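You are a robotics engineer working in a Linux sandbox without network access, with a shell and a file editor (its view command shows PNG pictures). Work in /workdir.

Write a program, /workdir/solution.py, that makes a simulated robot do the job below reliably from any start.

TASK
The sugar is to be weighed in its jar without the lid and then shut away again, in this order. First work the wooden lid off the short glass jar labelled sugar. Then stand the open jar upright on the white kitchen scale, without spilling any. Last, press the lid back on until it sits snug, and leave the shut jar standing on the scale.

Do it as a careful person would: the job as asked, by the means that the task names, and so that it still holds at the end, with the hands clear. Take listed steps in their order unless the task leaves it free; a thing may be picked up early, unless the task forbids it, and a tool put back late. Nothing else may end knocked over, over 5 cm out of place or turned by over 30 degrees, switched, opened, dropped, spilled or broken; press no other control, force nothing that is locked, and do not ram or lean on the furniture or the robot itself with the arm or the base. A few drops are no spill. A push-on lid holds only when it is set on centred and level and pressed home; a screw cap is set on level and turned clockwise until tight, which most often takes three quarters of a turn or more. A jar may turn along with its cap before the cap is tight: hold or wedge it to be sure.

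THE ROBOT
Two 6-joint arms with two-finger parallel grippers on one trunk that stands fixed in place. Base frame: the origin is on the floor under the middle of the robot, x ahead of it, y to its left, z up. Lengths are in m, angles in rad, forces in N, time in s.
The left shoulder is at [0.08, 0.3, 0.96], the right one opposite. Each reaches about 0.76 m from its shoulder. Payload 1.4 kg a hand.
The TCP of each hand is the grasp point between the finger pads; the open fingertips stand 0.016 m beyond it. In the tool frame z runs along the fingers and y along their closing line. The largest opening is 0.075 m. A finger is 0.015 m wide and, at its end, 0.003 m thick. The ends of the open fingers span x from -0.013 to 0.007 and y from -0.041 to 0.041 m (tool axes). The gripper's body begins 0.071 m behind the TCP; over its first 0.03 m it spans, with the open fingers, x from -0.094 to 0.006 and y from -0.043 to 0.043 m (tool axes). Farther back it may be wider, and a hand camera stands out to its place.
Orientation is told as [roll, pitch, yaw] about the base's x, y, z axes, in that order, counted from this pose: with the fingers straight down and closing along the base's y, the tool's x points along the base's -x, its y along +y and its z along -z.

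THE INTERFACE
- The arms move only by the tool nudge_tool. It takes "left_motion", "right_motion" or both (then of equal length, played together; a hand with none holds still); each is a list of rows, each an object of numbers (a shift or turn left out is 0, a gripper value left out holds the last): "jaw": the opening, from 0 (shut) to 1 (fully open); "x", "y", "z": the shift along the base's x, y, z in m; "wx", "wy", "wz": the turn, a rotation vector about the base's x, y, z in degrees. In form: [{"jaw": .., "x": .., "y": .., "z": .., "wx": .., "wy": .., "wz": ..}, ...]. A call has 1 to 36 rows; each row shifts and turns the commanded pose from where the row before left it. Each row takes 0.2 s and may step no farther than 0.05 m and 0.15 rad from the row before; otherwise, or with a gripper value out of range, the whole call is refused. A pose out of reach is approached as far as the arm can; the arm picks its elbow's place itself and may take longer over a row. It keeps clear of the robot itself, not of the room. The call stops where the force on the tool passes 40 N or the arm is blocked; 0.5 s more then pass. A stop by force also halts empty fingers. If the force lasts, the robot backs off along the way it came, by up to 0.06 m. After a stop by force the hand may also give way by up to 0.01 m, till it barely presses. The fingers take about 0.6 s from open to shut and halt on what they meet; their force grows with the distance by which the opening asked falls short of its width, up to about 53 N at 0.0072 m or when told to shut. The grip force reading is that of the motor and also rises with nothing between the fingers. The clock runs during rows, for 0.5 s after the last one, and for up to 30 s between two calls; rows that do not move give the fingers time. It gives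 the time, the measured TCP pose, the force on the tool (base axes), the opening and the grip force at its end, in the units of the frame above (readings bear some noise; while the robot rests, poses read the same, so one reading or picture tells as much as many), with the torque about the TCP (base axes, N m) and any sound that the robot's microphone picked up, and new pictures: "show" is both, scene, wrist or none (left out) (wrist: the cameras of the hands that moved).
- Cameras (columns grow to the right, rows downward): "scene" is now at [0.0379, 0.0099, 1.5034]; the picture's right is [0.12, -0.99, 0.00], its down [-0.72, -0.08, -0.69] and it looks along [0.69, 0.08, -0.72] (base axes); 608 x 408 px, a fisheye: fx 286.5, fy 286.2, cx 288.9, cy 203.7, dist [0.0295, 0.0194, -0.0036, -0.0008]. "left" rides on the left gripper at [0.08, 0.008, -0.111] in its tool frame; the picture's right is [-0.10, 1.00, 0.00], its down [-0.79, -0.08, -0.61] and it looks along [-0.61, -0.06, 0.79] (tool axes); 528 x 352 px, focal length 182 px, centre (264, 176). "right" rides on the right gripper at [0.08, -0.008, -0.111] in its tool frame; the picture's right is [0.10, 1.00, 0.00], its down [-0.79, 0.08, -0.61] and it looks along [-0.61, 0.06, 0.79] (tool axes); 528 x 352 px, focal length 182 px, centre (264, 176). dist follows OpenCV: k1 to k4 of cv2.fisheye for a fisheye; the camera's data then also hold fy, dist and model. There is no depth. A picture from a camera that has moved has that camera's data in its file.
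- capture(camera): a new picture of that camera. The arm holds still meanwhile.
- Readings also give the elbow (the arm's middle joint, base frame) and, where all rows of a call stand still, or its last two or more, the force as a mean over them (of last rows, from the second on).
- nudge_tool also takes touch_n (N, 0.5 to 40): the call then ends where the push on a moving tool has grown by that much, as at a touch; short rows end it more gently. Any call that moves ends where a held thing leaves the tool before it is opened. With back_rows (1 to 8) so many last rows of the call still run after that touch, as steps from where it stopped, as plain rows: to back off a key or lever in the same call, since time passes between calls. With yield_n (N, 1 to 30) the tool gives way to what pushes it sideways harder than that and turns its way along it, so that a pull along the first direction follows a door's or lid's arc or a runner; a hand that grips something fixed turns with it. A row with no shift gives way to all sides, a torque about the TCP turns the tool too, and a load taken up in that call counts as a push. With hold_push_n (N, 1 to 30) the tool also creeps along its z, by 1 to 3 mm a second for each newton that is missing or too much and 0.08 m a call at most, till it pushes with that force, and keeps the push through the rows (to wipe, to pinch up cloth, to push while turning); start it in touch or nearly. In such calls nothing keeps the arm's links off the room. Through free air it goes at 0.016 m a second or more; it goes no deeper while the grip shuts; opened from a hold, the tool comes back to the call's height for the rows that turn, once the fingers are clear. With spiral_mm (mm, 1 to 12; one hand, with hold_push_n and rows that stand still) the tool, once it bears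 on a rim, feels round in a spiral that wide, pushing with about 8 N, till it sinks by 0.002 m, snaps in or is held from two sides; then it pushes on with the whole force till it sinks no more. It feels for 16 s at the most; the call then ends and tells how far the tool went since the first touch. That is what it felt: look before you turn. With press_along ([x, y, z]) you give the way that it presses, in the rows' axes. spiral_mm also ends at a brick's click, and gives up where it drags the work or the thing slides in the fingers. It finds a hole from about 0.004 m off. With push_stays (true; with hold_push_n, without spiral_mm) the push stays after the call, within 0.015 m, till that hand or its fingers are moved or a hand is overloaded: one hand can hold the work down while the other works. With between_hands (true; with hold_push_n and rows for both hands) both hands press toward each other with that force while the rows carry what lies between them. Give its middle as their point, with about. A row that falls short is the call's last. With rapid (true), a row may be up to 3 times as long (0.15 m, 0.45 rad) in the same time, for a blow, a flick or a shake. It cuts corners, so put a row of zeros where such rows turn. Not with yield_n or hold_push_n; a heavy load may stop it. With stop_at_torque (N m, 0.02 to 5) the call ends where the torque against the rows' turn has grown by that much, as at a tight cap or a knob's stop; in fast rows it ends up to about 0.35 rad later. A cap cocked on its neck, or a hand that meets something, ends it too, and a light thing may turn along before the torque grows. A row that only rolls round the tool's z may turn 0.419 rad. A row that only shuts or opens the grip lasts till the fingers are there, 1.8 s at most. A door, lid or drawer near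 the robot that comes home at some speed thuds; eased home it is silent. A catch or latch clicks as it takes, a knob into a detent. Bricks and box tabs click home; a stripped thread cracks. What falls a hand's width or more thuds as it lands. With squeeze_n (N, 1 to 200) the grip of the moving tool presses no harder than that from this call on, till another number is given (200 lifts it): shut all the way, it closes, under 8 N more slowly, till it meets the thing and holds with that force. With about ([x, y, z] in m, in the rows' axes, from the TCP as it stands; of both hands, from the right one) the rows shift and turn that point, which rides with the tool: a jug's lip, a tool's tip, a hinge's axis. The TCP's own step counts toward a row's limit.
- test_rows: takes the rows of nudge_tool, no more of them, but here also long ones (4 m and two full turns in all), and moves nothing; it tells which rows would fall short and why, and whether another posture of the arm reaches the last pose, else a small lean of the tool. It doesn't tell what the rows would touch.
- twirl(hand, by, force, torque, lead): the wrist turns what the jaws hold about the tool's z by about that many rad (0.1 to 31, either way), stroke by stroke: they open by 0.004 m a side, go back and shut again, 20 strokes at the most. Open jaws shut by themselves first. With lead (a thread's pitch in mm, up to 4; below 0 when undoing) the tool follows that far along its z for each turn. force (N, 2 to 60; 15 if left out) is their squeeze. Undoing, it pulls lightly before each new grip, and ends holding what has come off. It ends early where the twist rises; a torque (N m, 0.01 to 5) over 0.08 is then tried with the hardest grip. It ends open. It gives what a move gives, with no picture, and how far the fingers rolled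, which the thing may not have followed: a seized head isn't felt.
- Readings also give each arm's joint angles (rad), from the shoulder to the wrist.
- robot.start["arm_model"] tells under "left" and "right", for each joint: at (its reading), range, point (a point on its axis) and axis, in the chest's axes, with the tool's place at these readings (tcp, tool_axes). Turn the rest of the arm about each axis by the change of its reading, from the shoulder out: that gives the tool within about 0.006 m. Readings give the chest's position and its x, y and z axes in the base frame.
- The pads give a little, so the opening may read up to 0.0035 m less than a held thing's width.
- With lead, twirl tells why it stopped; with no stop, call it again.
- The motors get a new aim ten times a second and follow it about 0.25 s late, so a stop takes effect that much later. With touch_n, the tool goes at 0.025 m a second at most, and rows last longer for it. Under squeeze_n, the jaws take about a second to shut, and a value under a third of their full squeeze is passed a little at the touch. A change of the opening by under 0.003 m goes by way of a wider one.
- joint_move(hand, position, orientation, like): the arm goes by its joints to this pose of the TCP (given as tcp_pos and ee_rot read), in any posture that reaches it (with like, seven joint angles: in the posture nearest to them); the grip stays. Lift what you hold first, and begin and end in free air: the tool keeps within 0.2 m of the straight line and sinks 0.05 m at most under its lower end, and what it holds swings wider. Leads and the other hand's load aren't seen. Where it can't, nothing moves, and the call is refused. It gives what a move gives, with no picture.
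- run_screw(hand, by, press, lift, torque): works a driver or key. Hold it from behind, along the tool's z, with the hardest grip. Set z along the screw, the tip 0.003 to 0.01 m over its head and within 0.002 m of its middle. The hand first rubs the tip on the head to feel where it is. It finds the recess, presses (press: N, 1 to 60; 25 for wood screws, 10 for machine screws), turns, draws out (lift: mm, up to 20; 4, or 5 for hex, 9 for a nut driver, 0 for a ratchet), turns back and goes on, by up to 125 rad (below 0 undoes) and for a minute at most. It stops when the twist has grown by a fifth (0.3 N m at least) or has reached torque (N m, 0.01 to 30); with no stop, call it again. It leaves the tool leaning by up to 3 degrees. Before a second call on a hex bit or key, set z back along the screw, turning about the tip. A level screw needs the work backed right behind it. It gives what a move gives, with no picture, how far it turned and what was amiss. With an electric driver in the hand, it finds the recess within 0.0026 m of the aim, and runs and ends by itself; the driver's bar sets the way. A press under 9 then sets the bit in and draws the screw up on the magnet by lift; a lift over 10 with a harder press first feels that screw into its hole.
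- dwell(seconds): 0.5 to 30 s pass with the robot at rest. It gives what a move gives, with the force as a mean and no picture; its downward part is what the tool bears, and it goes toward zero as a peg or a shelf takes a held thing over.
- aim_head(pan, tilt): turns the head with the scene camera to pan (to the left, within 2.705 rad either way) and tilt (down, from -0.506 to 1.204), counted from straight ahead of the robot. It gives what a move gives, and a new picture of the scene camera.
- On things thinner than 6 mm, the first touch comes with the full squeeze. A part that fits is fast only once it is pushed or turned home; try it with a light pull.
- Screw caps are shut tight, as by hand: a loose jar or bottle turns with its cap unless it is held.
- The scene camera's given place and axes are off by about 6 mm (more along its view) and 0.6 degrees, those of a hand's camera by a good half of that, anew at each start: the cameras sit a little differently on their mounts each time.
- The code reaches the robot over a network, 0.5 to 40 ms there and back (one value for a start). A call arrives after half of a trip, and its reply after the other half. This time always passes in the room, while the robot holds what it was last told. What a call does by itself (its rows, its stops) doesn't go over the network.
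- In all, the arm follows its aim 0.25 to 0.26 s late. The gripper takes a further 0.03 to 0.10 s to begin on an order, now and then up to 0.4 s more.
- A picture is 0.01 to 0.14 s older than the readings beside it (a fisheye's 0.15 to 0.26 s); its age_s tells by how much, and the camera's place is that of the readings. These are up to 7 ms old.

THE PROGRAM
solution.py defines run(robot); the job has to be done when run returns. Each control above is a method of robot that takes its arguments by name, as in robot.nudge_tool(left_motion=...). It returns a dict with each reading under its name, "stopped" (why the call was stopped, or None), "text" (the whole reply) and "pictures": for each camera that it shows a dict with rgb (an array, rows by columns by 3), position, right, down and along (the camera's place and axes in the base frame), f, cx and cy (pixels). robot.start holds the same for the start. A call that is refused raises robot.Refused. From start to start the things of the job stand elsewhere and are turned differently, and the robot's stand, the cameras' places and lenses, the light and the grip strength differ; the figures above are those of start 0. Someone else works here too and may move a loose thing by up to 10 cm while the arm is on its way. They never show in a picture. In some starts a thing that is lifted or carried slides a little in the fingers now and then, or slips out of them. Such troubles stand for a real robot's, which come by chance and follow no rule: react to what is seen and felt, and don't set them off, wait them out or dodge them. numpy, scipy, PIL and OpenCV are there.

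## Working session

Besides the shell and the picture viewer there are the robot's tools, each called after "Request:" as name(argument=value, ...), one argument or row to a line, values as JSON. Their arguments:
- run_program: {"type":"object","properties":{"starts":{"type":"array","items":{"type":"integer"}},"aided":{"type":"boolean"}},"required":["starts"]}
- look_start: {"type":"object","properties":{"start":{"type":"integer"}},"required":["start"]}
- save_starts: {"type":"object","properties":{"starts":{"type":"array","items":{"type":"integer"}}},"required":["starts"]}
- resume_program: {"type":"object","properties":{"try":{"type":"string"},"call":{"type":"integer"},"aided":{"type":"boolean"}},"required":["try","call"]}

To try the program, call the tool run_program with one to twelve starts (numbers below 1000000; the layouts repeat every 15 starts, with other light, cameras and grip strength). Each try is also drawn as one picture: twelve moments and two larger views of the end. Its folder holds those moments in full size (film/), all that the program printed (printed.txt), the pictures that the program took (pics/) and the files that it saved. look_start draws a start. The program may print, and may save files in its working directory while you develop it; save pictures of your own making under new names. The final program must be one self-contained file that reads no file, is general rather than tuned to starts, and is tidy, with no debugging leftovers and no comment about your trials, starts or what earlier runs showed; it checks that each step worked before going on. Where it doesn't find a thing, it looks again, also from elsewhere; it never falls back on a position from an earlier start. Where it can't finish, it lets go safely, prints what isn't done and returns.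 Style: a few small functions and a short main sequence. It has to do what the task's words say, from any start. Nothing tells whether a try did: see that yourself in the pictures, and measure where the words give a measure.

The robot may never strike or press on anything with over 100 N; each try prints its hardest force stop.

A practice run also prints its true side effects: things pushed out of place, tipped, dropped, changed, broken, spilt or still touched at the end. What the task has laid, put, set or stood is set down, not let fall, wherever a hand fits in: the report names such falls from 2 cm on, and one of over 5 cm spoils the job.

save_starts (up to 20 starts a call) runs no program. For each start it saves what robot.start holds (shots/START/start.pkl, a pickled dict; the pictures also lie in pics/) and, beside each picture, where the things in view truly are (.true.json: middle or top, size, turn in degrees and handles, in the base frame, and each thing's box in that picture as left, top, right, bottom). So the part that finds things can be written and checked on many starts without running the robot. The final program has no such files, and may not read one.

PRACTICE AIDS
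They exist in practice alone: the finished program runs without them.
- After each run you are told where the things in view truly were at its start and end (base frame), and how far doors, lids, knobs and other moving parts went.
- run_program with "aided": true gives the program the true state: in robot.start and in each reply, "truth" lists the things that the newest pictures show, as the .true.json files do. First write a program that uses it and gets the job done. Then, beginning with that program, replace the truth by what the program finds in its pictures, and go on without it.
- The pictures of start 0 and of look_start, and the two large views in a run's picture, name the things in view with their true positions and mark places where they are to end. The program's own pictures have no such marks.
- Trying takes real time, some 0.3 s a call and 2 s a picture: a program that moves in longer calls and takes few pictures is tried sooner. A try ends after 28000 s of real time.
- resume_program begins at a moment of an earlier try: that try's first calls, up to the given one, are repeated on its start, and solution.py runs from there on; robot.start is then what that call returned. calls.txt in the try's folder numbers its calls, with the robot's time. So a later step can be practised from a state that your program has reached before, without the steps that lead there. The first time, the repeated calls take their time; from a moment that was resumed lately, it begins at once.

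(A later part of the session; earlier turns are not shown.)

```bash
cd /workdir/dev; cat sol.py
```

```text
"""Open the sugar jar, stand it on the kitchen scale and press its lid back on.

The left hand handles the jar and the right hand its lid. The place of the lid is the middle of its lower rim; that
of the jar, its mouth, is where this rim sits when the jar is shut. A hand's stance is told by its bearing (az) and
by its lean from straight down, both in degrees.
"""
import cv2
import numpy as np
from scipy.ndimage import gaussian_filter1d, maximum_filter
from scipy.spatial.transform import Rotation as Rot

UP = np.array([0, 0, 1.0])
DOWNWARD = np.diag([-1.0, 1, -1])
ROW = ("x", "y", "z", "wx", "wy", "wz")
WRIST = np.array([0.0445, 0, 0.24])
STIFFNESS = np.array([80, 80, 80, 80, 10, 10, 10.0])
FINGER = np.array([[-33.5, 0, -24], [-21, 0, -4], [-5.1, 0, 16], [6, 0, 16], [6, 2.6, 16],
                   [6, 7.4, -10.7], [6, 15.5, -30], [6, 23, -48]]) / 1000

COUNTER, SLAB = 0.88, 0.03
SCALE, PAN_OFFSET, PAN_ROOM = np.array([0.17, 0.22, 0.018]), 0.018, 0.03
MOUTH, WALL, JAR_WEIGHT = 0.097, 0.0026, 3.6
GLASS = np.array([[36.3, -89], [36.3, -13.2], [28.3, -5.7], [28.3, 10.8]]) / 1000  # radius, height over the mouth
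LID = np.array([[34.7, 0], [35.5, 1], [35.5, 18.5], [34, 20]]) / 1000

BASE_GRIP, BODY_GRIP, LID_GRIP = -0.075, -0.032, 0.012  # heights of the TCP over the mouth
SHORT = 0.007  # the TCP stays this far short of the jar's axis
EMPTY, OPEN = 0.062, 0.0735  # the jar and the lid keep the fingers between these openings
CELL = 0.002


class Trouble(Exception):
    """A step did not work."""


# Geometry

def heading(az):
    return np.array([np.cos(np.radians(az)), np.sin(np.radians(az)), 0])


def facing(az, lean):
    return Rot.from_euler("ZY", [az, -lean], degrees=True).as_matrix() @ DOWNWARD


def stance(place, az, lean, height, back=SHORT):
    return place + height * UP - back * heading(az), facing(az, lean)


def between(start, end):
    return np.r_[end[0] - start[0], Rot.from_matrix(end[1] @ start[1].T).as_rotvec()]


def apart(a, b):
    return np.hypot(*(a - b)[:2])


def axes(pic):
    return np.stack([pic["right"], pic["down"], pic["along"]], 1)


def project(pic, points):
    c = (points - pic["position"]) @ axes(pic)
    if "dist" in pic:
        r = np.hypot(c[..., 0], c[..., 1]) + 1e-9
        t = np.arctan2(r, c[..., 2])
        s = t * np.polyval(np.r_[pic["dist"][::-1], 1], t * t) / r
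    else:
        s = 1 / np.maximum(c[..., 2], 0.01)
    return c[..., :2] * s[..., None] * [pic["f"], pic.get("fy", pic["f"])] + [pic["cx"] - 0.5, pic["cy"] - 0.5]


def sample(image, pixels):
    return cv2.remap(image.astype("f4", copy=False), pixels.astype("f4"), None, cv2.INTER_LINEAR,
                     borderMode=cv2.BORDER_REPLICATE)


# Spotting things from above

def top_view(pic, z):
    """The picture's log colours, laid out on the level plane at height z, and the place of each cell."""
    x, y = np.meshgrid(np.arange(0.35, 0.9, CELL), np.arange(-0.5, 0.5, CELL), indexing="ij")
    places = np.stack([x, y, np.full_like(x, z)], -1)
    return np.log(cv2.GaussianBlur(sample(pic["rgb"], project(pic, places)), (0, 0), 1) + 6), places


def spot_lid(pic, z):
    """The place of a wood-coloured disc whose rim is at height z, or None."""
    view, places = top_view(pic, z + 0.013)
    view -= np.median(view[(np.abs(places[..., 0] - 0.65) < 0.1) & (np.abs(places[..., 1]) < 0.3)], axis=0)
    wood = (np.interp(view[..., 0] - view[..., 1], [0.05, 0.14, 0.36, 0.5], [0, 1, 1, 0])
            * np.interp(np.abs(view.mean(2) + 0.1), [0.4, 0.7], [1, 0]))
    radius = np.hypot(*np.mgrid[-30:31, -30:31]) * CELL
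    disc, ring = radius <= 0.034, np.abs(radius - 0.05) <= 0.006
    score = cv2.filter2D(wood, -1, disc / disc.sum() - ring / ring.sum())
    return np.r_[places.reshape(-1, 3)[score.argmax(), :2], z] if score.max() > 0.6 else None


def spot_fallen_lid(pic, mouth):
    high = spot_lid(pic, mouth[2])
    return high if high is not None and apart(high, mouth) < 0.035 else spot_lid(pic, COUNTER + SCALE[2] / 2)


def spot_pan(pic):
    """The middle of the pan of a white rectangle of the scale's size, or None."""
    view, places = top_view(pic, COUNTER + SCALE[2])
    grey = view.min(2)
    dark, white = np.percentile(grey[places[..., 0] > 0.55], [40, 97])
    mask = cv2.morphologyEx((grey > white - 0.35 * (white - dark)).astype("u1"), cv2.MORPH_OPEN, np.ones((5, 5)))
    for contour in cv2.findContours(mask, cv2.RETR_LIST, cv2.CHAIN_APPROX_NONE)[0]:
        (u, v), size, angle = cv2.minAreaRect(contour)
        if np.allclose(np.sort(size) * CELL, SCALE[:2], rtol=0.12) and cv2.contourArea(contour) > 0.9 * np.prod(size):
            along = heading(90 - angle if size[0] > size[1] else -angle)
            return places[0, 0] + [v * CELL, u * CELL, 0] + PAN_OFFSET * along * np.sign(along[1])
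    return None


def spot_edge(pic):
    """The x of the counter's front edge."""
    view, places = top_view(pic, COUNTER - SLAB)
    fall = -gaussian_filter1d(view.mean(2), 1.5, axis=0, order=1)[:, np.abs(places[0, :, 1]) < 0.25]
    return places[np.percentile(fall, 35, axis=1).argmax(), 0, 0]


# Measuring with a hand's camera

def room_turn(pic):
    """The small turn of the camera that makes the room's straight lines run along the base's axes."""
    grey = cv2.resize(cv2.cvtColor(pic["rgb"], cv2.COLOR_RGB2GRAY), None, fx=2, fy=2, interpolation=cv2.INTER_CUBIC)
    grey = np.clip(grey * (150 / np.percentile(grey, 75)), 0, 255).astype("u1")
    ends = cv2.createLineSegmentDetector().detect(grey)[0].reshape(-1, 2, 2) / 2 + 0.25
    middle, length = ends.mean(1), np.linalg.norm(ends[:, 0] - ends[:, 1], axis=1)
    keep = (length > 10) & ((np.abs(middle[:, 0] - pic["cx"]) > 150) | (middle[:, 1] < 135))
    rays = np.insert((ends[keep] - [pic["cx"], pic["cy"]]) / pic["f"], 2, 1, axis=2) @ axes(pic).T
    planes = np.cross(rays[:, 0], rays[:, 1])
    planes /= np.linalg.norm(planes, axis=1, keepdims=True)
    spread = 0.004 + 0.25 / length[keep]
    turns = Rot.from_rotvec(np.radians(np.mgrid[-9:9:13j, -9:9:13j, -9:9:13j].reshape(3, -1).T)).as_matrix()
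    votes = np.sqrt(length[keep]) * np.exp(-0.5 * (np.abs(turns @ planes.T).min(1) / (spread + 0.01)) ** 2)
    turn = turns[votes.sum(1).argmax()]
    for slack in [2] * 5 + [1] * 10:
        turned = planes @ turn.T
        axis = np.eye(3)[np.abs(turned).argmin(1)]
        miss, slope = (turned * axis).sum(1), np.cross(turned, axis)
        weighted = slope.T / (spread * (1 + (miss / (spread * slack)) ** 2)) ** 2
        mend = np.linalg.solve(weighted @ slope + 100 * np.eye(3), weighted @ miss)
        turn = Rot.from_rotvec(-mend).as_matrix() @ turn
    return turn


def trace(pic, *lines):
    """Points two pixels apart along lines in space, each with its outward normal in the picture."""
    parts = []
    for corners in lines:
        steps = np.diff(project(pic, corners), axis=0)
        length = np.linalg.norm(steps, axis=1) + 1e-9
        run = np.r_[0, np.cumsum(length)]
        marks = np.arange(1, run[-1], 2)
        normals = (steps[:, ::-1] * [1, -1] / length[:, None])[np.searchsorted(run, marks) - 1]
        parts.append(np.column_stack([*(np.interp(marks, run, c) for c in corners.T), normals]))
    return np.hsplit(np.concatenate(parts), [3])


def revolve(profile, angles):
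    r, z = profile.T
    return np.stack(np.broadcast_arrays(r * np.cos(angles), r * np.sin(angles), z), -1).reshape(-1, 3)


def lid_outline(pic, pose):
    points = pose[:3] + Rot.from_rotvec(pose[3:]).apply(revolve(LID, np.arange(48)[:, None] * np.pi / 24))
    hull = cv2.convexHull(project(pic, points).astype("f4"), returnPoints=False)[:, 0]
    return trace(pic, points[np.r_[hull, hull[0]]])


def glass_outline(pic, pose):
    eye, lines = pic["position"] - pose[:3], []
    for inner in (False, True):
        wall = GLASS - [inner * WALL, 0]
        sides = np.arccos(np.minimum(wall[:, 0] / np.hypot(*eye[:2]), 1))
        rim = np.linspace(-sides[-1], sides[-1] - 2 * np.pi * (inner != (eye[2] > wall[-1, 1])), 14)[1:-1]
        angles = np.arctan2(eye[1], eye[0]) + np.r_[-sides, rim, sides[::-1]]
        lines.append(pose[:3] + revolve(np.r_[wall, [wall[-1]] * len(rim), wall[::-1]], angles))
    return trace(pic, *lines)


def scan(pic, outline, likeness, pose, moves, counts, most=300):
    """Scores a grid of poses (a place and a rotation vector) round the given one: rows of score and pose."""
    points, normals = outline(pic, pose)
    pixels = project(pic, points)
    seen = np.flatnonzero(((pixels > 0) & (pixels < pic["rgb"].shape[1::-1])).all(1))
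    seen = seen[::1 + len(seen) // most]
    tries = (np.indices(2 * counts + 1).reshape(len(counts), -1).T - counts) @ moves
    if len(seen) < 20:
        return np.c_[np.zeros(len(tries)), pose + tries]
    moved = points[seen] + tries[:, None, :3] + np.cross(tries[:, None, 3:], points[seen] - pose[:3])
    return np.c_[likeness(project(pic, moved), normals[seen]).mean(1), pose + tries]


def locate(pic, what, outline, tint, guess, span, hinge=None, contrast=2.0, blend=0.0, least=0.22):
    """The pose near the guess at which the outline encloses the tint and follows edges; it may tilt about a hinge."""
    root, tint = cv2.GaussianBlur(np.sqrt(pic["rgb"].astype("f4")), (0, 0), 0.6), tint.astype("f4")

    def encloses(pixels, normals, reach=2):
        return np.tanh(sample(tint, pixels - reach * normals) - sample(tint, pixels + reach * normals))

    def follows(pixels, normals):
        edge = np.linalg.norm(sample(root, pixels - 0.7 * normals) - sample(root, pixels + 0.7 * normals), axis=-1)
        return edge / (edge + contrast) + blend * encloses(pixels, normals, 1)

    ray = guess - pic["position"]
    step = max(2 * ray @ pic["along"] / pic["f"], 0.0005)
    ray /= np.linalg.norm(ray)
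    side = np.cross(UP, ray) / np.hypot(*ray[:2])
    moves = np.c_[np.array([np.cross(ray, side), side, 2 * ray]) * step, np.zeros((3, 3))]
    counts = np.ceil(np.array([min(span, 0.025), span, span / 2]) / step).astype(int)
    starts = [np.r_[guess, 0, 0, 0]]
    if hinge is not None:
        moves, counts[1] = np.r_[moves, [np.r_[0, 0, 0, 0.05 * hinge]]], 2
        starts = starts[0] + np.arange(-7, 8)[:, None] * moves[3]
    found = np.array([scan(pic, outline, encloses, start + k * moves[0], moves[1:3], counts[1:], 80)
                      for start in starts for k in range(-counts[0], counts[0] + 1)]).reshape(-1, *2 * counts + 1, 7)
    found = found[found[..., 0] == maximum_filter(found[..., 0], 3)]
    found = found[np.argsort(-found[:, 0])[:6]]
    if found[0, 0] < least:
        raise Trouble(f"{what} is not where it was expected")
    found = found[found[:, 0] > 0.8 * found[0, 0]]
    for row in found:
        for share in (0.5, 0.25, 0.25, 0.12, 0.12, 0.06):
            near = scan(pic, outline, follows, row[1:], moves * share, np.full(len(moves), 2))
            row[1:] = near[near[:, 0].argmax(), 1:]
        row[0] += near[:, 0].max() - 0.1 * np.sum((row[1:4] - guess) ** 2) / span ** 2
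    return found[found[:, 0].argmax(), 1:]


def tints(pic):
    image = cv2.GaussianBlur(pic["rgb"].astype("f4"), (0, 0), 0.8)
    image /= np.median(image[image.mean(2) > np.median(image)], axis=0)
    return np.moveaxis(image / (image.mean(2, keepdims=True) + 0.06), 2, 0)


def find_lid(pic, guess, span, hinge=None):
    red, green, _ = tints(pic)
    wood = np.interp(red - green, [0, 0.2, 0.42, 0.65], [0, 2, 2, 0])
    return locate(pic, "the lid", lid_outline, wood, guess, span, hinge)


def find_glass(pic, guess, span):
    red, green, blue = tints(pic)
    glass = (green - (red + blue) / 2) / 0.03
    return locate(pic, "the jar", glass_outline, glass, guess, span, contrast=0.25, blend=0.2, least=0.3)


def find_fingers(pic, guess, rot, gap):
    edge = FINGER + [0, gap / 2, 0]

    def outline(pic, pose):
        return trace(pic, pose[:3] + edge @ rot.T, pose[:3] + (edge[::-1] * [1, -1, 1]) @ rot.T)

    dark = -np.sqrt(cv2.GaussianBlur(pic["rgb"].astype("f4").mean(2), (0, 0), 0.8)) / 2
    return locate(pic, "the gripper", outline, dark, guess, 0.01, blend=0.2)


# Moving

class Hand:
    """One arm. pose() and go() use the readings as set right by the hand's camera; read() gives them raw."""

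    def __init__(self, job, name):
        self.job, self.name, self.side = job, name, 1 if name == "left" else -1
        self.turn, self.viewpoint, self.gripping = np.eye(3), np.zeros(3), False
        self.reset()
        place, rot = self.read()
        seen = find_fingers(job.readings["pictures"][name], place, rot, self.reading("finger_gap"))
        self.mount = (place - seen[:3]) @ rot

    def reset(self):
        self.aim = self.command = self.read()
        self.force = 0

    def reading(self, what):
        return self.job.readings[f"{self.name}_{what}"]

    def read(self):
        return np.array(self.reading("tcp_pos")), Rot.from_euler("xyz", self.reading("ee_rot")).as_matrix() @ DOWNWARD

    def pose(self):
        place, rot = self.read()
        return place + (self.turn @ rot - rot) @ WRIST, self.turn @ rot

    def holding(self):
        return EMPTY < self.reading("finger_gap") < OPEN

    def bearing(self, place):
        return np.degrees(np.arctan2(place[1] - 0.3 * self.side, place[0] - 0.06))

    def chain(self, angles):
        """The tool's pose at these joint angles, and each joint's lever for a vertical force on it."""
        model, rot, shift, lines = self.job.readings["arm_model"][self.name], np.eye(3), np.zeros(3), []
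        for angle, point, axis in zip(angles - model["at"], np.array(model["point"]), np.array(model["axis"])):
            lines.append((rot @ point + shift, rot @ axis))
            turn = Rot.from_rotvec(axis * angle).as_matrix()
            shift, rot = shift + rot @ (point - turn @ point), rot @ turn
        tcp = rot @ model["tcp"] + shift
        return (tcp, rot), np.array([np.cross(axis, tcp - point)[2] for point, axis in lines])

    def lead(self, force):
        """How far the command has to run ahead for the soft joints to give this upward force."""
        angles = np.array(self.reading("joint angles"))
        pose, levers = self.chain(angles)
        return between(pose, self.chain(angles + force * levers / STIFFNESS)[0])

    def play(self, motions, **options):
        rows = [m if isinstance(m, dict) else dict(zip(ROW, np.r_[m[:3], np.degrees(m[3:])])) for m in motions]
        reply = self.job.robot.nudge_tool(**{self.name + "_motion": rows}, **options)
        self.job.readings.update(reply)
        self.job.sounds += str(reply.get("heard"))
        if reply["stopped"]:
            self.job.left.reset()
            self.job.right.reset()
            raise Trouble(reply["stopped"])
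        if "out of reach" in reply["text"]:
            self.reset()
        if self.gripping and not self.holding():
            raise Trouble(f"the {self.name} hand has nothing in its grip")

    def shift(self, motion, step):
        count = int(min(35, 1 + max(np.linalg.norm(motion[:3]) / step, np.linalg.norm(motion[3:]) / 0.12)))
        self.command = self.command[0] + motion[:3], Rot.from_rotvec(motion[3:]).as_matrix() @ self.command[1]
        self.play([motion / count] * count)

    def go(self, place, rot, force=None, step=0.02, mend=False):
        """Moves to a pose, bearing an upward force; with mend, the last move's miss is made up for."""
        rot, force = self.turn.T @ rot, self.force if force is None else force
        aim = place - (self.turn @ rot - rot) @ WRIST, rot
        motion = between(self.read() if mend else self.aim, aim) + self.lead(force) - self.lead(self.force)
        self.aim, self.force = aim, force
        self.shift(motion, step)

    def reach(self, place, rot, within=0.001, tries=8, **options):
        self.go(place, rot, **options)
        for _ in range(tries):
            if np.linalg.norm(between(self.pose(), (place, rot)) * [1, 1, 0.5, 0.05, 0.05, 0.05]) < within:
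                break
            self.go(place, rot, mend=True)

    def pulse(self, force, roll=0):
        """Builds up an upward force and a roll about the fingers, and eases them off again."""
        rock = np.r_[0, 0, 0, np.radians(roll) * self.read()[1][:, 2]]
        self.play(np.diff([self.lead(force * s) + rock * s for s in np.r_[0:1:9j, 1, 1:0:8j]], axis=0))

    def relax(self):
        """Stops pushing, and lets a heavy load sink till it stands."""
        for _ in range(3):
            motion, height = between(self.command, self.read()), self.read()[0][2]
            self.aim, self.force = self.read(), 0
            self.shift(motion, 0.01)
            if self.read()[0][2] > height - 0.004:
                break

    def grip(self):
        self.gripping = True
        self.play([{"jaw": 0}, {}, {}])

    def release(self):
        self.gripping = False
        if self.reading("finger_gap") < OPEN:
            self.relax()
            self.play([{"jaw": 1}, {}, {}])

    def back_off(self):
        self.release()
        place, rot = self.pose()
        self.go(place - 0.07 * rot[:, 2] * [1, 1, 0] + 0.01 * UP, rot)

    def withdraw(self):
        home = np.array([0.36, 0.36 * self.side, 1.07])
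        if self.pose()[0][0] > home[0] + 0.06:
            self.back_off()
        self.go(home, facing(0, 25), step=0.035)

    def look(self):
        """A picture whose camera data are set right by the room's lines and by the fingers in view."""
        self.play([{}], show="wrist")
        pic, (place, rot) = self.job.readings["pictures"][self.name], self.read()
        change = Rot.from_matrix(room_turn(pic) @ self.turn.T).as_rotvec()
        limit = 0.005 + 0.25 * np.linalg.norm(place - self.viewpoint)
        self.turn, self.viewpoint = Rot.from_rotvec(np.clip(change, -limit, limit)).as_matrix() @ self.turn, place
        position = self.pose()[0] + self.turn @ (pic["position"] - place + rot @ self.mount)
        return dict(pic, position=position, **{k: self.turn @ pic[k] for k in ("right", "down", "along")})

    def sight(self, find, guess, az, lean, height, span=0.035):
        """Measures a thing's place from a stand-off; if it isn't there, searches widely from farther off."""
        self.go(*stance(guess, az, lean, height + 0.05, 0.11), step=0.035)
        try:
            return find(self.look(), guess, span)[:3]
        except Trouble:
            self.go(*stance(guess, az, lean, height + 0.08, 0.17))
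            return find(self.look(), guess, 0.11)[:3]

    def grasp(self, find, guess, az, lean, height, span=0.035):
        """Closes in on a thing, measuring its place on the way, and grips it."""
        place = self.sight(find, guess, az, lean, height, span)
        for back, rise, span in ((0.065, 0.012, 0.03), (0.03, 0, 0.01)):
            self.reach(*stance(place, az, lean, height + rise, back), within=0.0015 + rise / 4)
            place = find(self.look(), place, span)[:3]
        self.reach(*stance(place, az, lean, height))
        self.grip()
        return place


class Job:
    """The robot and what is known of the things. Places are told as the left hand measures them."""

    def __init__(self, robot):
        self.robot, self.readings, self.sounds, self.attempt = robot, dict(robot.start), "", 0
        self.left, self.right = Hand(self, "left"), Hand(self, "right")
        self.from_head = self.to_right = np.zeros(3)
        self.edge = self.pan = self.bench = self.mouth = None

    def survey(self, what, spot, *args):
        for pan, tilt in ((0, 0.85), (0.35, 0.7), (-0.35, 1.0)):
            found = spot(self.robot.aim_head(pan=pan, tilt=tilt)["pictures"]["scene"], *args)
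            if found is not None:
                return found
        raise Trouble(f"{what} is not to be seen")

    def persist(self, step):
        """Runs a step till it works, eight times at the most."""
        for self.attempt in range(8):
            try:
                step(self)
                return True
            except (Trouble, self.robot.Refused) as trouble:
                print(f"{step.__name__}: {trouble}")
        return False


# Parts of the steps

def carry(job, lean, stops):
    """Takes the gripped jar through stops, each a place and a bearing, and sets it down at the last."""
    left = job.left
    for start, end in zip(stops, stops[1:]):
        for stop in np.linspace(start, end, 2 + int(np.linalg.norm(np.subtract(end, start)[:3]) / 0.02))[1:]:
            job.mouth, (place, rot) = stop[:3], stance(stop[:3], stop[3], lean, BODY_GRIP)
            left.go(place, rot, force=JAR_WEIGHT, step=0.01, mend=True)
            if left.pose()[0][2] > place[2] + 0.018 or apart(left.pose()[0], place) > 0.018:
                raise Trouble("the jar has slipped or is caught")
        if end is not stops[-1]:
            left.look()
            left.reach(place, rot, within=0.003, tries=3)
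    left.go(place, rot, force=0, step=0.01)
    left.release()


def bring_to_edge(job):
    """Stands the shut jar at the counter's edge, where a level hand has room to hold it by its base."""
    job.pan = job.survey("the scale", spot_pan) + job.from_head
    guess = job.survey("the jar", spot_lid, COUNTER + MOUTH) + job.from_head
    az = job.left.bearing(guess)
    x, y, z = job.left.grasp(find_lid, guess, az, 68, BODY_GRIP)
    job.bench = np.array([job.edge + 0.05, job.pan[1] + 0.152, z])
    carry(job, 68, [[x, y, z, az], [x, y, z + 0.012, az], [x, max(y, job.bench[1]), z + 0.012, az],
                    [*job.bench + 0.012 * UP, -40], [*job.bench, -40]])


def rock_lid(job):
    """Rocks the gripped lid under a light pull till it pops or the hand rises with it."""
    right, job.sounds = job.right, ""
    place, rot = right.pose()
    right.relax()
    for k in range(10):
        right.go(place, rot, force=1.5 + k / 10)
        right.pulse(1.5 + k / 4, (1.5 + k / 2) * (-1) ** k)
        if "pop" in job.sounds or right.pose()[0][2] > place[2] + 0.012:
            return
    raise Trouble("the lid does not come off")


def lay_lid_down(job, lean):
    """Sets the held lid down at the counter's edge, right of the scale, and gives its place."""
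    right, ledge = job.right, job.bench + job.to_right - [0, 0.35, MOUTH]
    for rise in (0.06, 0.02, -0.004):
        right.reach(*stance(ledge, 0, lean, LID_GRIP + rise), within=0.003, tries=3, step=0.015)
    right.release()
    return right.pose()[0] + SHORT * heading(0) - LID_GRIP * UP


def pick_up_lid(job):
    """Takes a fallen lid up again, off the jar, the counter or the scale."""
    right = job.right
    right.withdraw()
    job.left.withdraw()
    guess = job.survey("the lid", spot_fallen_lid, job.mouth - job.from_head) + job.from_head + job.to_right
    az = right.bearing(guess)
    if guess[2] > COUNTER + MOUTH / 2:
        right.grasp(find_lid, guess, az, 78, LID_GRIP)
        return
    place = right.grasp(find_lid, guess, az, 45, LID_GRIP, 0.045)
    right.reach(*stance(place, az, 45, LID_GRIP + 0.05), within=0.005)
    place = lay_lid_down(job, 45)
    for lean in (56, 67, 78):
        right.reach(*stance(place, 0, lean, LID_GRIP), within=0.002, step=0.01)
    right.grip()


def lift_lid(job):
    """Has the lid in the right hand, clear above the jar's neck."""
    right = job.right
    if not right.holding():
        pick_up_lid(job)
    place, rot = right.pose()
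    place[2] = (job.mouth + job.to_right)[2] + LID_GRIP + 0.045
    right.relax()
    right.go(place, rot, step=0.01)
    if right.pose()[0][2] < place[2] - 0.025:
        raise Trouble("the lid does not lift")
    right.go(place, rot, mend=True)
    job.sounds = ""


def centre_lid(right, guess, az):
    """Holds the lid level over the jar's mouth, however it sits in the fingers; gives the hand's pose to seat it."""
    for k in range(6):
        pic, (place, rot) = right.look(), right.pose()
        mouth = find_glass(pic, guess, 0.015 if k else 0.04)[:3]
        guess = guess if k else mouth
        lid = find_lid(pic, place + SHORT * heading(az) - LID_GRIP * UP, 0.025, rot[:, 1])
        lean = np.degrees(np.arccos(-rot[2, 2]) + lid[3:] @ rot[:, 1])
        level = facing(az, np.clip(lean, 50, 92))
        seat = mouth + level @ rot.T @ (place - lid[:3])
        if apart(mouth, lid[:3]) < 0.0008 + 0.0004 * k and np.linalg.norm(lid[3:]) < 0.04:
            return mouth, seat, level
        right.reach(seat + 0.024 * UP, level)
    raise Trouble("the lid does not line up with the jar")


def press_lid(job, seat, level):
    """Lowers the lid and, once it has sunk over the neck, presses it till it snaps home."""
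    right = job.right
    for height in (0.014, 0.007):
        right.reach(seat + height * UP, level, tries=2, step=0.004)
    right.go(seat, level, force=-2, step=0.004, mend=True)
    if abs(right.pose()[0][2] - seat[2]) > 0.007:
        raise Trouble("the lid does not sink over the neck")
    for force in (6, 9, 12, 15):
        right.pulse(-force)
        if "snap" in job.sounds:
            return
    raise Trouble("the lid does not snap home")


# Steps

def look_around(job):
    job.left.withdraw()
    job.right.withdraw()
    pan, edge = job.survey("the scale", spot_pan), job.survey("the counter's edge", spot_edge)
    job.left.go(*stance(pan, -25 + 5 * job.attempt, 45, 0.17 + 0.01 * job.attempt, 0.215), step=0.035)
    job.pan = spot_pan(job.left.look())
    if job.pan is None or apart(job.pan, pan) > 0.05:
        raise Trouble("the hand's camera does not show the scale")
    job.from_head = job.pan - pan
    job.edge = edge + job.from_head[0]


def work_lid_off(job):
    left, right = job.left, job.right
    right.withdraw()
    left.withdraw()
    bring_to_edge(job)
    for lean, height in ((68, BODY_GRIP), (80, -0.047), (90, -0.062), (90, BASE_GRIP)):
        left.reach(*stance(job.bench, -40, lean, height), within=0.0015, step=0.01)
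    left.grip()
    left.go(*left.pose(), force=-3, step=0.01)
    job.to_right = right.grasp(find_lid, job.bench, 70, 78, LID_GRIP) - job.bench
    rock_lid(job)


def hold_lid_aside(job):
    lift_lid(job)
    for az, aside in ((50, [-0.01, -0.12, 0]), (10, [0.05, -0.33, 0])):
        if job.right.pose()[0][1] > job.bench[1] + aside[1]:
            job.right.go(*stance(job.bench + job.to_right + aside, az, 78, LID_GRIP + 0.04))
    job.right.play([{}] * 3)


def stand_jar_on_scale(job):
    left = job.left
    left.back_off()
    if apart(job.mouth, job.pan) > 0.14:
        job.pan = job.survey("the scale", spot_pan) + job.from_head
    x, y, z = job.mouth = left.grasp(find_glass, job.mouth, -28, 80, BODY_GRIP)
    goal = np.r_[(job.pan - 0.008 * heading(-28))[:2], z + SCALE[2] * (apart(job.mouth, job.pan) > 0.11)]
    carry(job, 80, [[*stop, -28] for stop in (job.mouth, [x, y, goal[2] + 0.017], goal + 0.017 * UP, goal)])
    left.back_off()
    job.mouth = left.sight(find_glass, goal, -28, 80, BODY_GRIP)
    if apart(job.mouth, job.pan) > PAN_ROOM:
        raise Trouble("the jar is not in the middle of the pan")
    left.withdraw()


def press_lid_on(job):
    right = job.right
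    if "snap" not in job.sounds:
        lift_lid(job)
        az = 35 + 8 * (-1) ** job.attempt * (job.attempt > 0)
        mouth = right.sight(find_glass, job.mouth + job.to_right, az, 78, LID_GRIP - 0.015)
        right.reach(*stance(mouth, az, 78, LID_GRIP + 0.035, 0.045), within=0.003)
        mouth, seat, level = centre_lid(right, mouth, az)
        job.to_right = mouth - job.mouth
        press_lid(job, seat + 0.002 * (job.attempt > 1) * heading(35 + 90 * job.attempt), level)
    right.back_off()
    job.mouth = right.sight(find_lid, job.mouth + job.to_right, 35, 78, LID_GRIP - 0.03) - job.to_right
    right.withdraw()


def leave_jar_on_scale(job):
    if job.attempt or apart(job.mouth, job.pan) > PAN_ROOM:
        stand_jar_on_scale(job)


def let_go(job):
    job.left.withdraw()
    if job.right.holding() and job.attempt < 4:
        if not job.attempt:
            lift_lid(job)
        lay_lid_down(job, 78)
    job.right.withdraw()


def run(robot):
    job = Job(robot)
    steps = [look_around, work_lid_off, hold_lid_aside, stand_jar_on_scale, press_lid_on, leave_jar_on_scale]
    while steps and job.persist(steps[0]):
        steps.pop(0)
    if steps:
        job.persist(let_go)
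        print("Not done:", ", ".join(step.__name__.replace("_", " ") for step in steps))
    else:
        print("Done: the shut jar stands on the scale.")
```

```bash
cd /workdir/dev; cat wrap.py; cat util.py; cat v.py; ls /workdir/runs | tail -30
```

```text
import pickle, sys, traceback
np.set_printoptions(precision=1, suppress=True, linewidth=200)
LOG = []; FINDS = []
_out = open('debug.txt', 'w'); _print = print
def _dbg(*a): _print(*a, file=_out, flush=True)
def print(*a): _dbg(len(LOG), *a); _print(len(LOG), *a)
def _truth(r, name):
    return ([o for o in r.get('truth') or [] if o['name'] == name] or [None])[0]
def _where():
    return '/'.join(f.name for f in traceback.extract_stack() if f.filename == __file__ and f.name[0] != '_' and f.name not in ('run', 'call', 'play', 'shift', 'persist'))
class _Rec:
    def __init__(s, robot): s.robot = robot; s.start = robot.start; s.Refused = robot.Refused
    def __getattr__(s, k):
        def call(**kw):
            r = getattr(s.robot, k)(**kw); LOG.append(dict(r, args=(k, kw), n=len(LOG) + 1, where=_where()))
            extra = [l for l in r['text'].split('\n') if 'joints allow' not in l and not l.startswith(('left_', 'right_', 'chest', 'head', 'time', 'stops so far'))]
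            if extra or r['stopped']: _dbg('   !!', len(LOG), _where(), r['stopped'], extra)
            return r
        return call
_look = Hand.look
def _look2(s):
    pic = _look(s); r = LOG[-1]; pos, rot = s.pose(); pic['n'] = len(LOG)
    r['view'] = dict(pic, rgb=None, hand=s.name, tcp=pos, rot=rot); z = rot[:, 2]
    _dbg(len(LOG), _where(), s.name, 't %.0f' % r['time'], pos * 1e3, 'az %.0f th %.1f roll %.1f' % (np.degrees(np.arctan2(z[1], z[0])), np.degrees(np.arccos(-z[2])), np.degrees(rot[2, 1])),
          'turn', np.degrees(Rot.from_matrix(s.turn).as_rotvec()), 'gap', s.reading('finger_gap'),
          [(n, np.array(o['centre']) * 1e3 - [0, 0, h], o['tilt']) for n, nm, h in (('jar', 'sugar jar', -43), ('lid', 'sugar jar lid', 10)) for o in [_truth(r, nm)] if o])
    return pic
Hand.look = _look2
_scan = scan; _best = [0]
def scan(pic, outline, likeness, *a):
    out = _scan(pic, outline, likeness, *a)
    if likeness.__name__ == 'encloses': _best[0] = max(_best[0], out[:, 0].max())
    return out
def _logged(name):
    f = globals()[name]
    def _g(pic, *a):
        _best[0] = 0; out = None
        try: out = f(pic, *a); return out
        finally:
            FINDS.append((name, pic.get('n', len(LOG)), a, out, _best[0]))
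            _dbg('      ', name, out if out is None or np.ndim(out) == 0 else np.r_[out[:3] * 1e3, np.degrees(out[3:]) if np.any(out[3:]) else []], '%.2f' % _best[0])
    globals()[name] = _g
for _n in [n for n in globals() if n.startswith(('find_', 'spot_'))]: _logged(_n)
_run = run
def run(robot):
    try: _run(_Rec(robot))
    finally:
        pickle.dump(robot.start, open('start.pkl', 'wb')); pickle.dump(LOG, open('log.pkl', 'wb')); pickle.dump(FINDS, open('finds.pkl', 'wb'))
from old import *
import glob, pickle
np.set_printoptions(precision=1,suppress=True,linewidth=220)
def folder(run): return glob.glob('/workdir/runs/'+run)[0]
def load(run): return pickle.load(open(folder(run)+'/log.pkl','rb'))
def finds(run): return pickle.load(open(folder(run)+'/finds.pkl','rb'))
def truth(r,name): return ([o for o in r.get('truth') or [] if o['name']==name] or [None])[0]
def views(run):
    out={}
    for i,r in enumerate(load(run),1):
        if 'view' in r: out[r.get('n',i)]=dict(r['view'],rgb=r['pictures'][r['view']['hand']]['rgb'],truth=r.get('truth'),r=r)
    return out
def crop(pic,uv,size=300,margin=0.65,gamma=0.7,pts=None,res=None,lines=(),label=None):
    im=pic['rgb'][...,::-1]; m=(uv.min(0)+uv.max(0))/2; r=max(np.ptp(uv,axis=0))*margin; s=size/2/r
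    k=1 if 'dist' in pic else -1
    M=np.array([[k*s,0,size/2-k*s*m[0]],[0,k*s,size/2-k*s*m[1]]])
    t=cv2.warpAffine(im,M,(size,size),flags=cv2.INTER_CUBIC); t=(255*(t/255.)**gamma).astype('u1')
    if pts is not None:
        for i,p in enumerate(pts): cv2.circle(t,tuple((M@[*p,1]).round().astype(int)),1,(0,255,0) if res is None or abs(res[i])<.8 else (0,0,255),-1 if size<400 else 0)
    for l in lines: cv2.polylines(t,[(np.c_[l,np.ones(len(l))]@M.T).round().astype('i4')],False,(0,255,255),1)
    if label: cv2.putText(t,str(label),(3,13),0,.45,(0,255,255))
    return t
def whole(pic,label=None,size=(528,352)):
    t=cv2.resize(np.ascontiguousarray(pic['rgb'][::(1 if 'dist' in pic else -1),::(1 if 'dist' in pic else -1),::-1]),size); t=(255*(t/255.)**0.75).astype('u1')
    if label: cv2.putText(t,str(label),(3,13),0,.45,(0,255,255))
    return t
def grid(ts,cols,out='/workdir/view/s.png'):
    ts=list(ts)
    while len(ts)%cols: ts.append(np.zeros_like(ts[0]))
    cv2.imwrite(out,np.vstack([np.hstack(ts[i:i+cols]) for i in range(0,len(ts),cols)]))
def trail(run,a,b):
    log=load(run); cmd={}
    for r in log:
        k,kw=r['args']
        for h in ('left','right'):
            if h+'_tcp_pos' not in r: continue
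            p=np.array(r[h+'_tcp_pos']); A=Rot.from_euler('xyz',r[h+'_ee_rot'])
            if h not in cmd:
                S=pickle.load(open('/workdir/shots/0/start.pkl','rb')); cmd[h]=[np.array([0.397,0.3 if h=='left' else -0.3,0.887]),Rot.identity()]
            rows=kw.get(h+'_motion')
            if not rows: continue
            d=np.zeros(6)
            for w in rows:
                v=np.array([w.get(c,0) for c in ('x','y','z','wx','wy','wz')]); d+=v
                cmd[h]=[cmd[h][0]+v[:3],Rot.from_rotvec(v[3:],degrees=True)*cmd[h][1]]
            if a<=r['n']<=b:
                z=(A.as_matrix()@DOWNWARD)[:,2]
                print(r['n'],r.get('where','')[-22:],h[0],len(rows),'d',d[:3]*1e3,d[3:],'at',p*1e3,'th %.1f'%np.degrees(np.arccos(-z[2])),'lead',(cmd[h][0]-p)*1e3,np.degrees((cmd[h][1]*A.inv()).as_rotvec()),'F',np.array(r[h+'_contact_force']),r[h+'_finger_gap'],r[h+'_grip_force'],r.get('heard') or '',(r['stopped'] or '')[:60])
            if r['stopped'] or 'reach' in r['text']: cmd[h]=[p,A]
if __name__=='__main__':
    import sys; trail(sys.argv[1],int(sys.argv[2]),int(sys.argv[3]))
import sys,sol
from util import *
def tile(run,n,zoom=True):
    v=views(run)[n]; v=dict(v,rgb=v['rgb'].copy()); pts=[]
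    for name,m,a,out,sc in finds(run):
        if m==n and name.startswith('find') and out is not None:
            pts.append(project(v,(sol.lid_outline if name=='find_lid' else sol.glass_outline)(v,out)[0]))
    if zoom and pts: return crop(v,np.concatenate(pts),352,0.9,pts=np.concatenate(pts)[::3],label=f'{run} {n}')
    for p in pts:
        for u in p[::2]: cv2.circle(v['rgb'],tuple(u.round().astype(int)),0,(0,255,0))
    return whole(v,f'{run} {n}')
if __name__=='__main__':
    zoom=sys.argv[1]=='z'; grid([tile(a.split(':')[0],int(a.split(':')[1]),zoom) for a in sys.argv[2:]],3 if zoom else 2)
021_start14
021_start2
021_start3
021_start5
021_start9
022_start15
022_start16
022_start17
022_start18
022_start19
022_start20
022_start21
022_start22
022_start23
022_start24
022_start25
022_start26
023_start19
024_start0
024_start18
024_start19
024_start21
024_start22
024_start24
025_start21
025_start24
025_start27
025_start28
025_start29
025_start3
```

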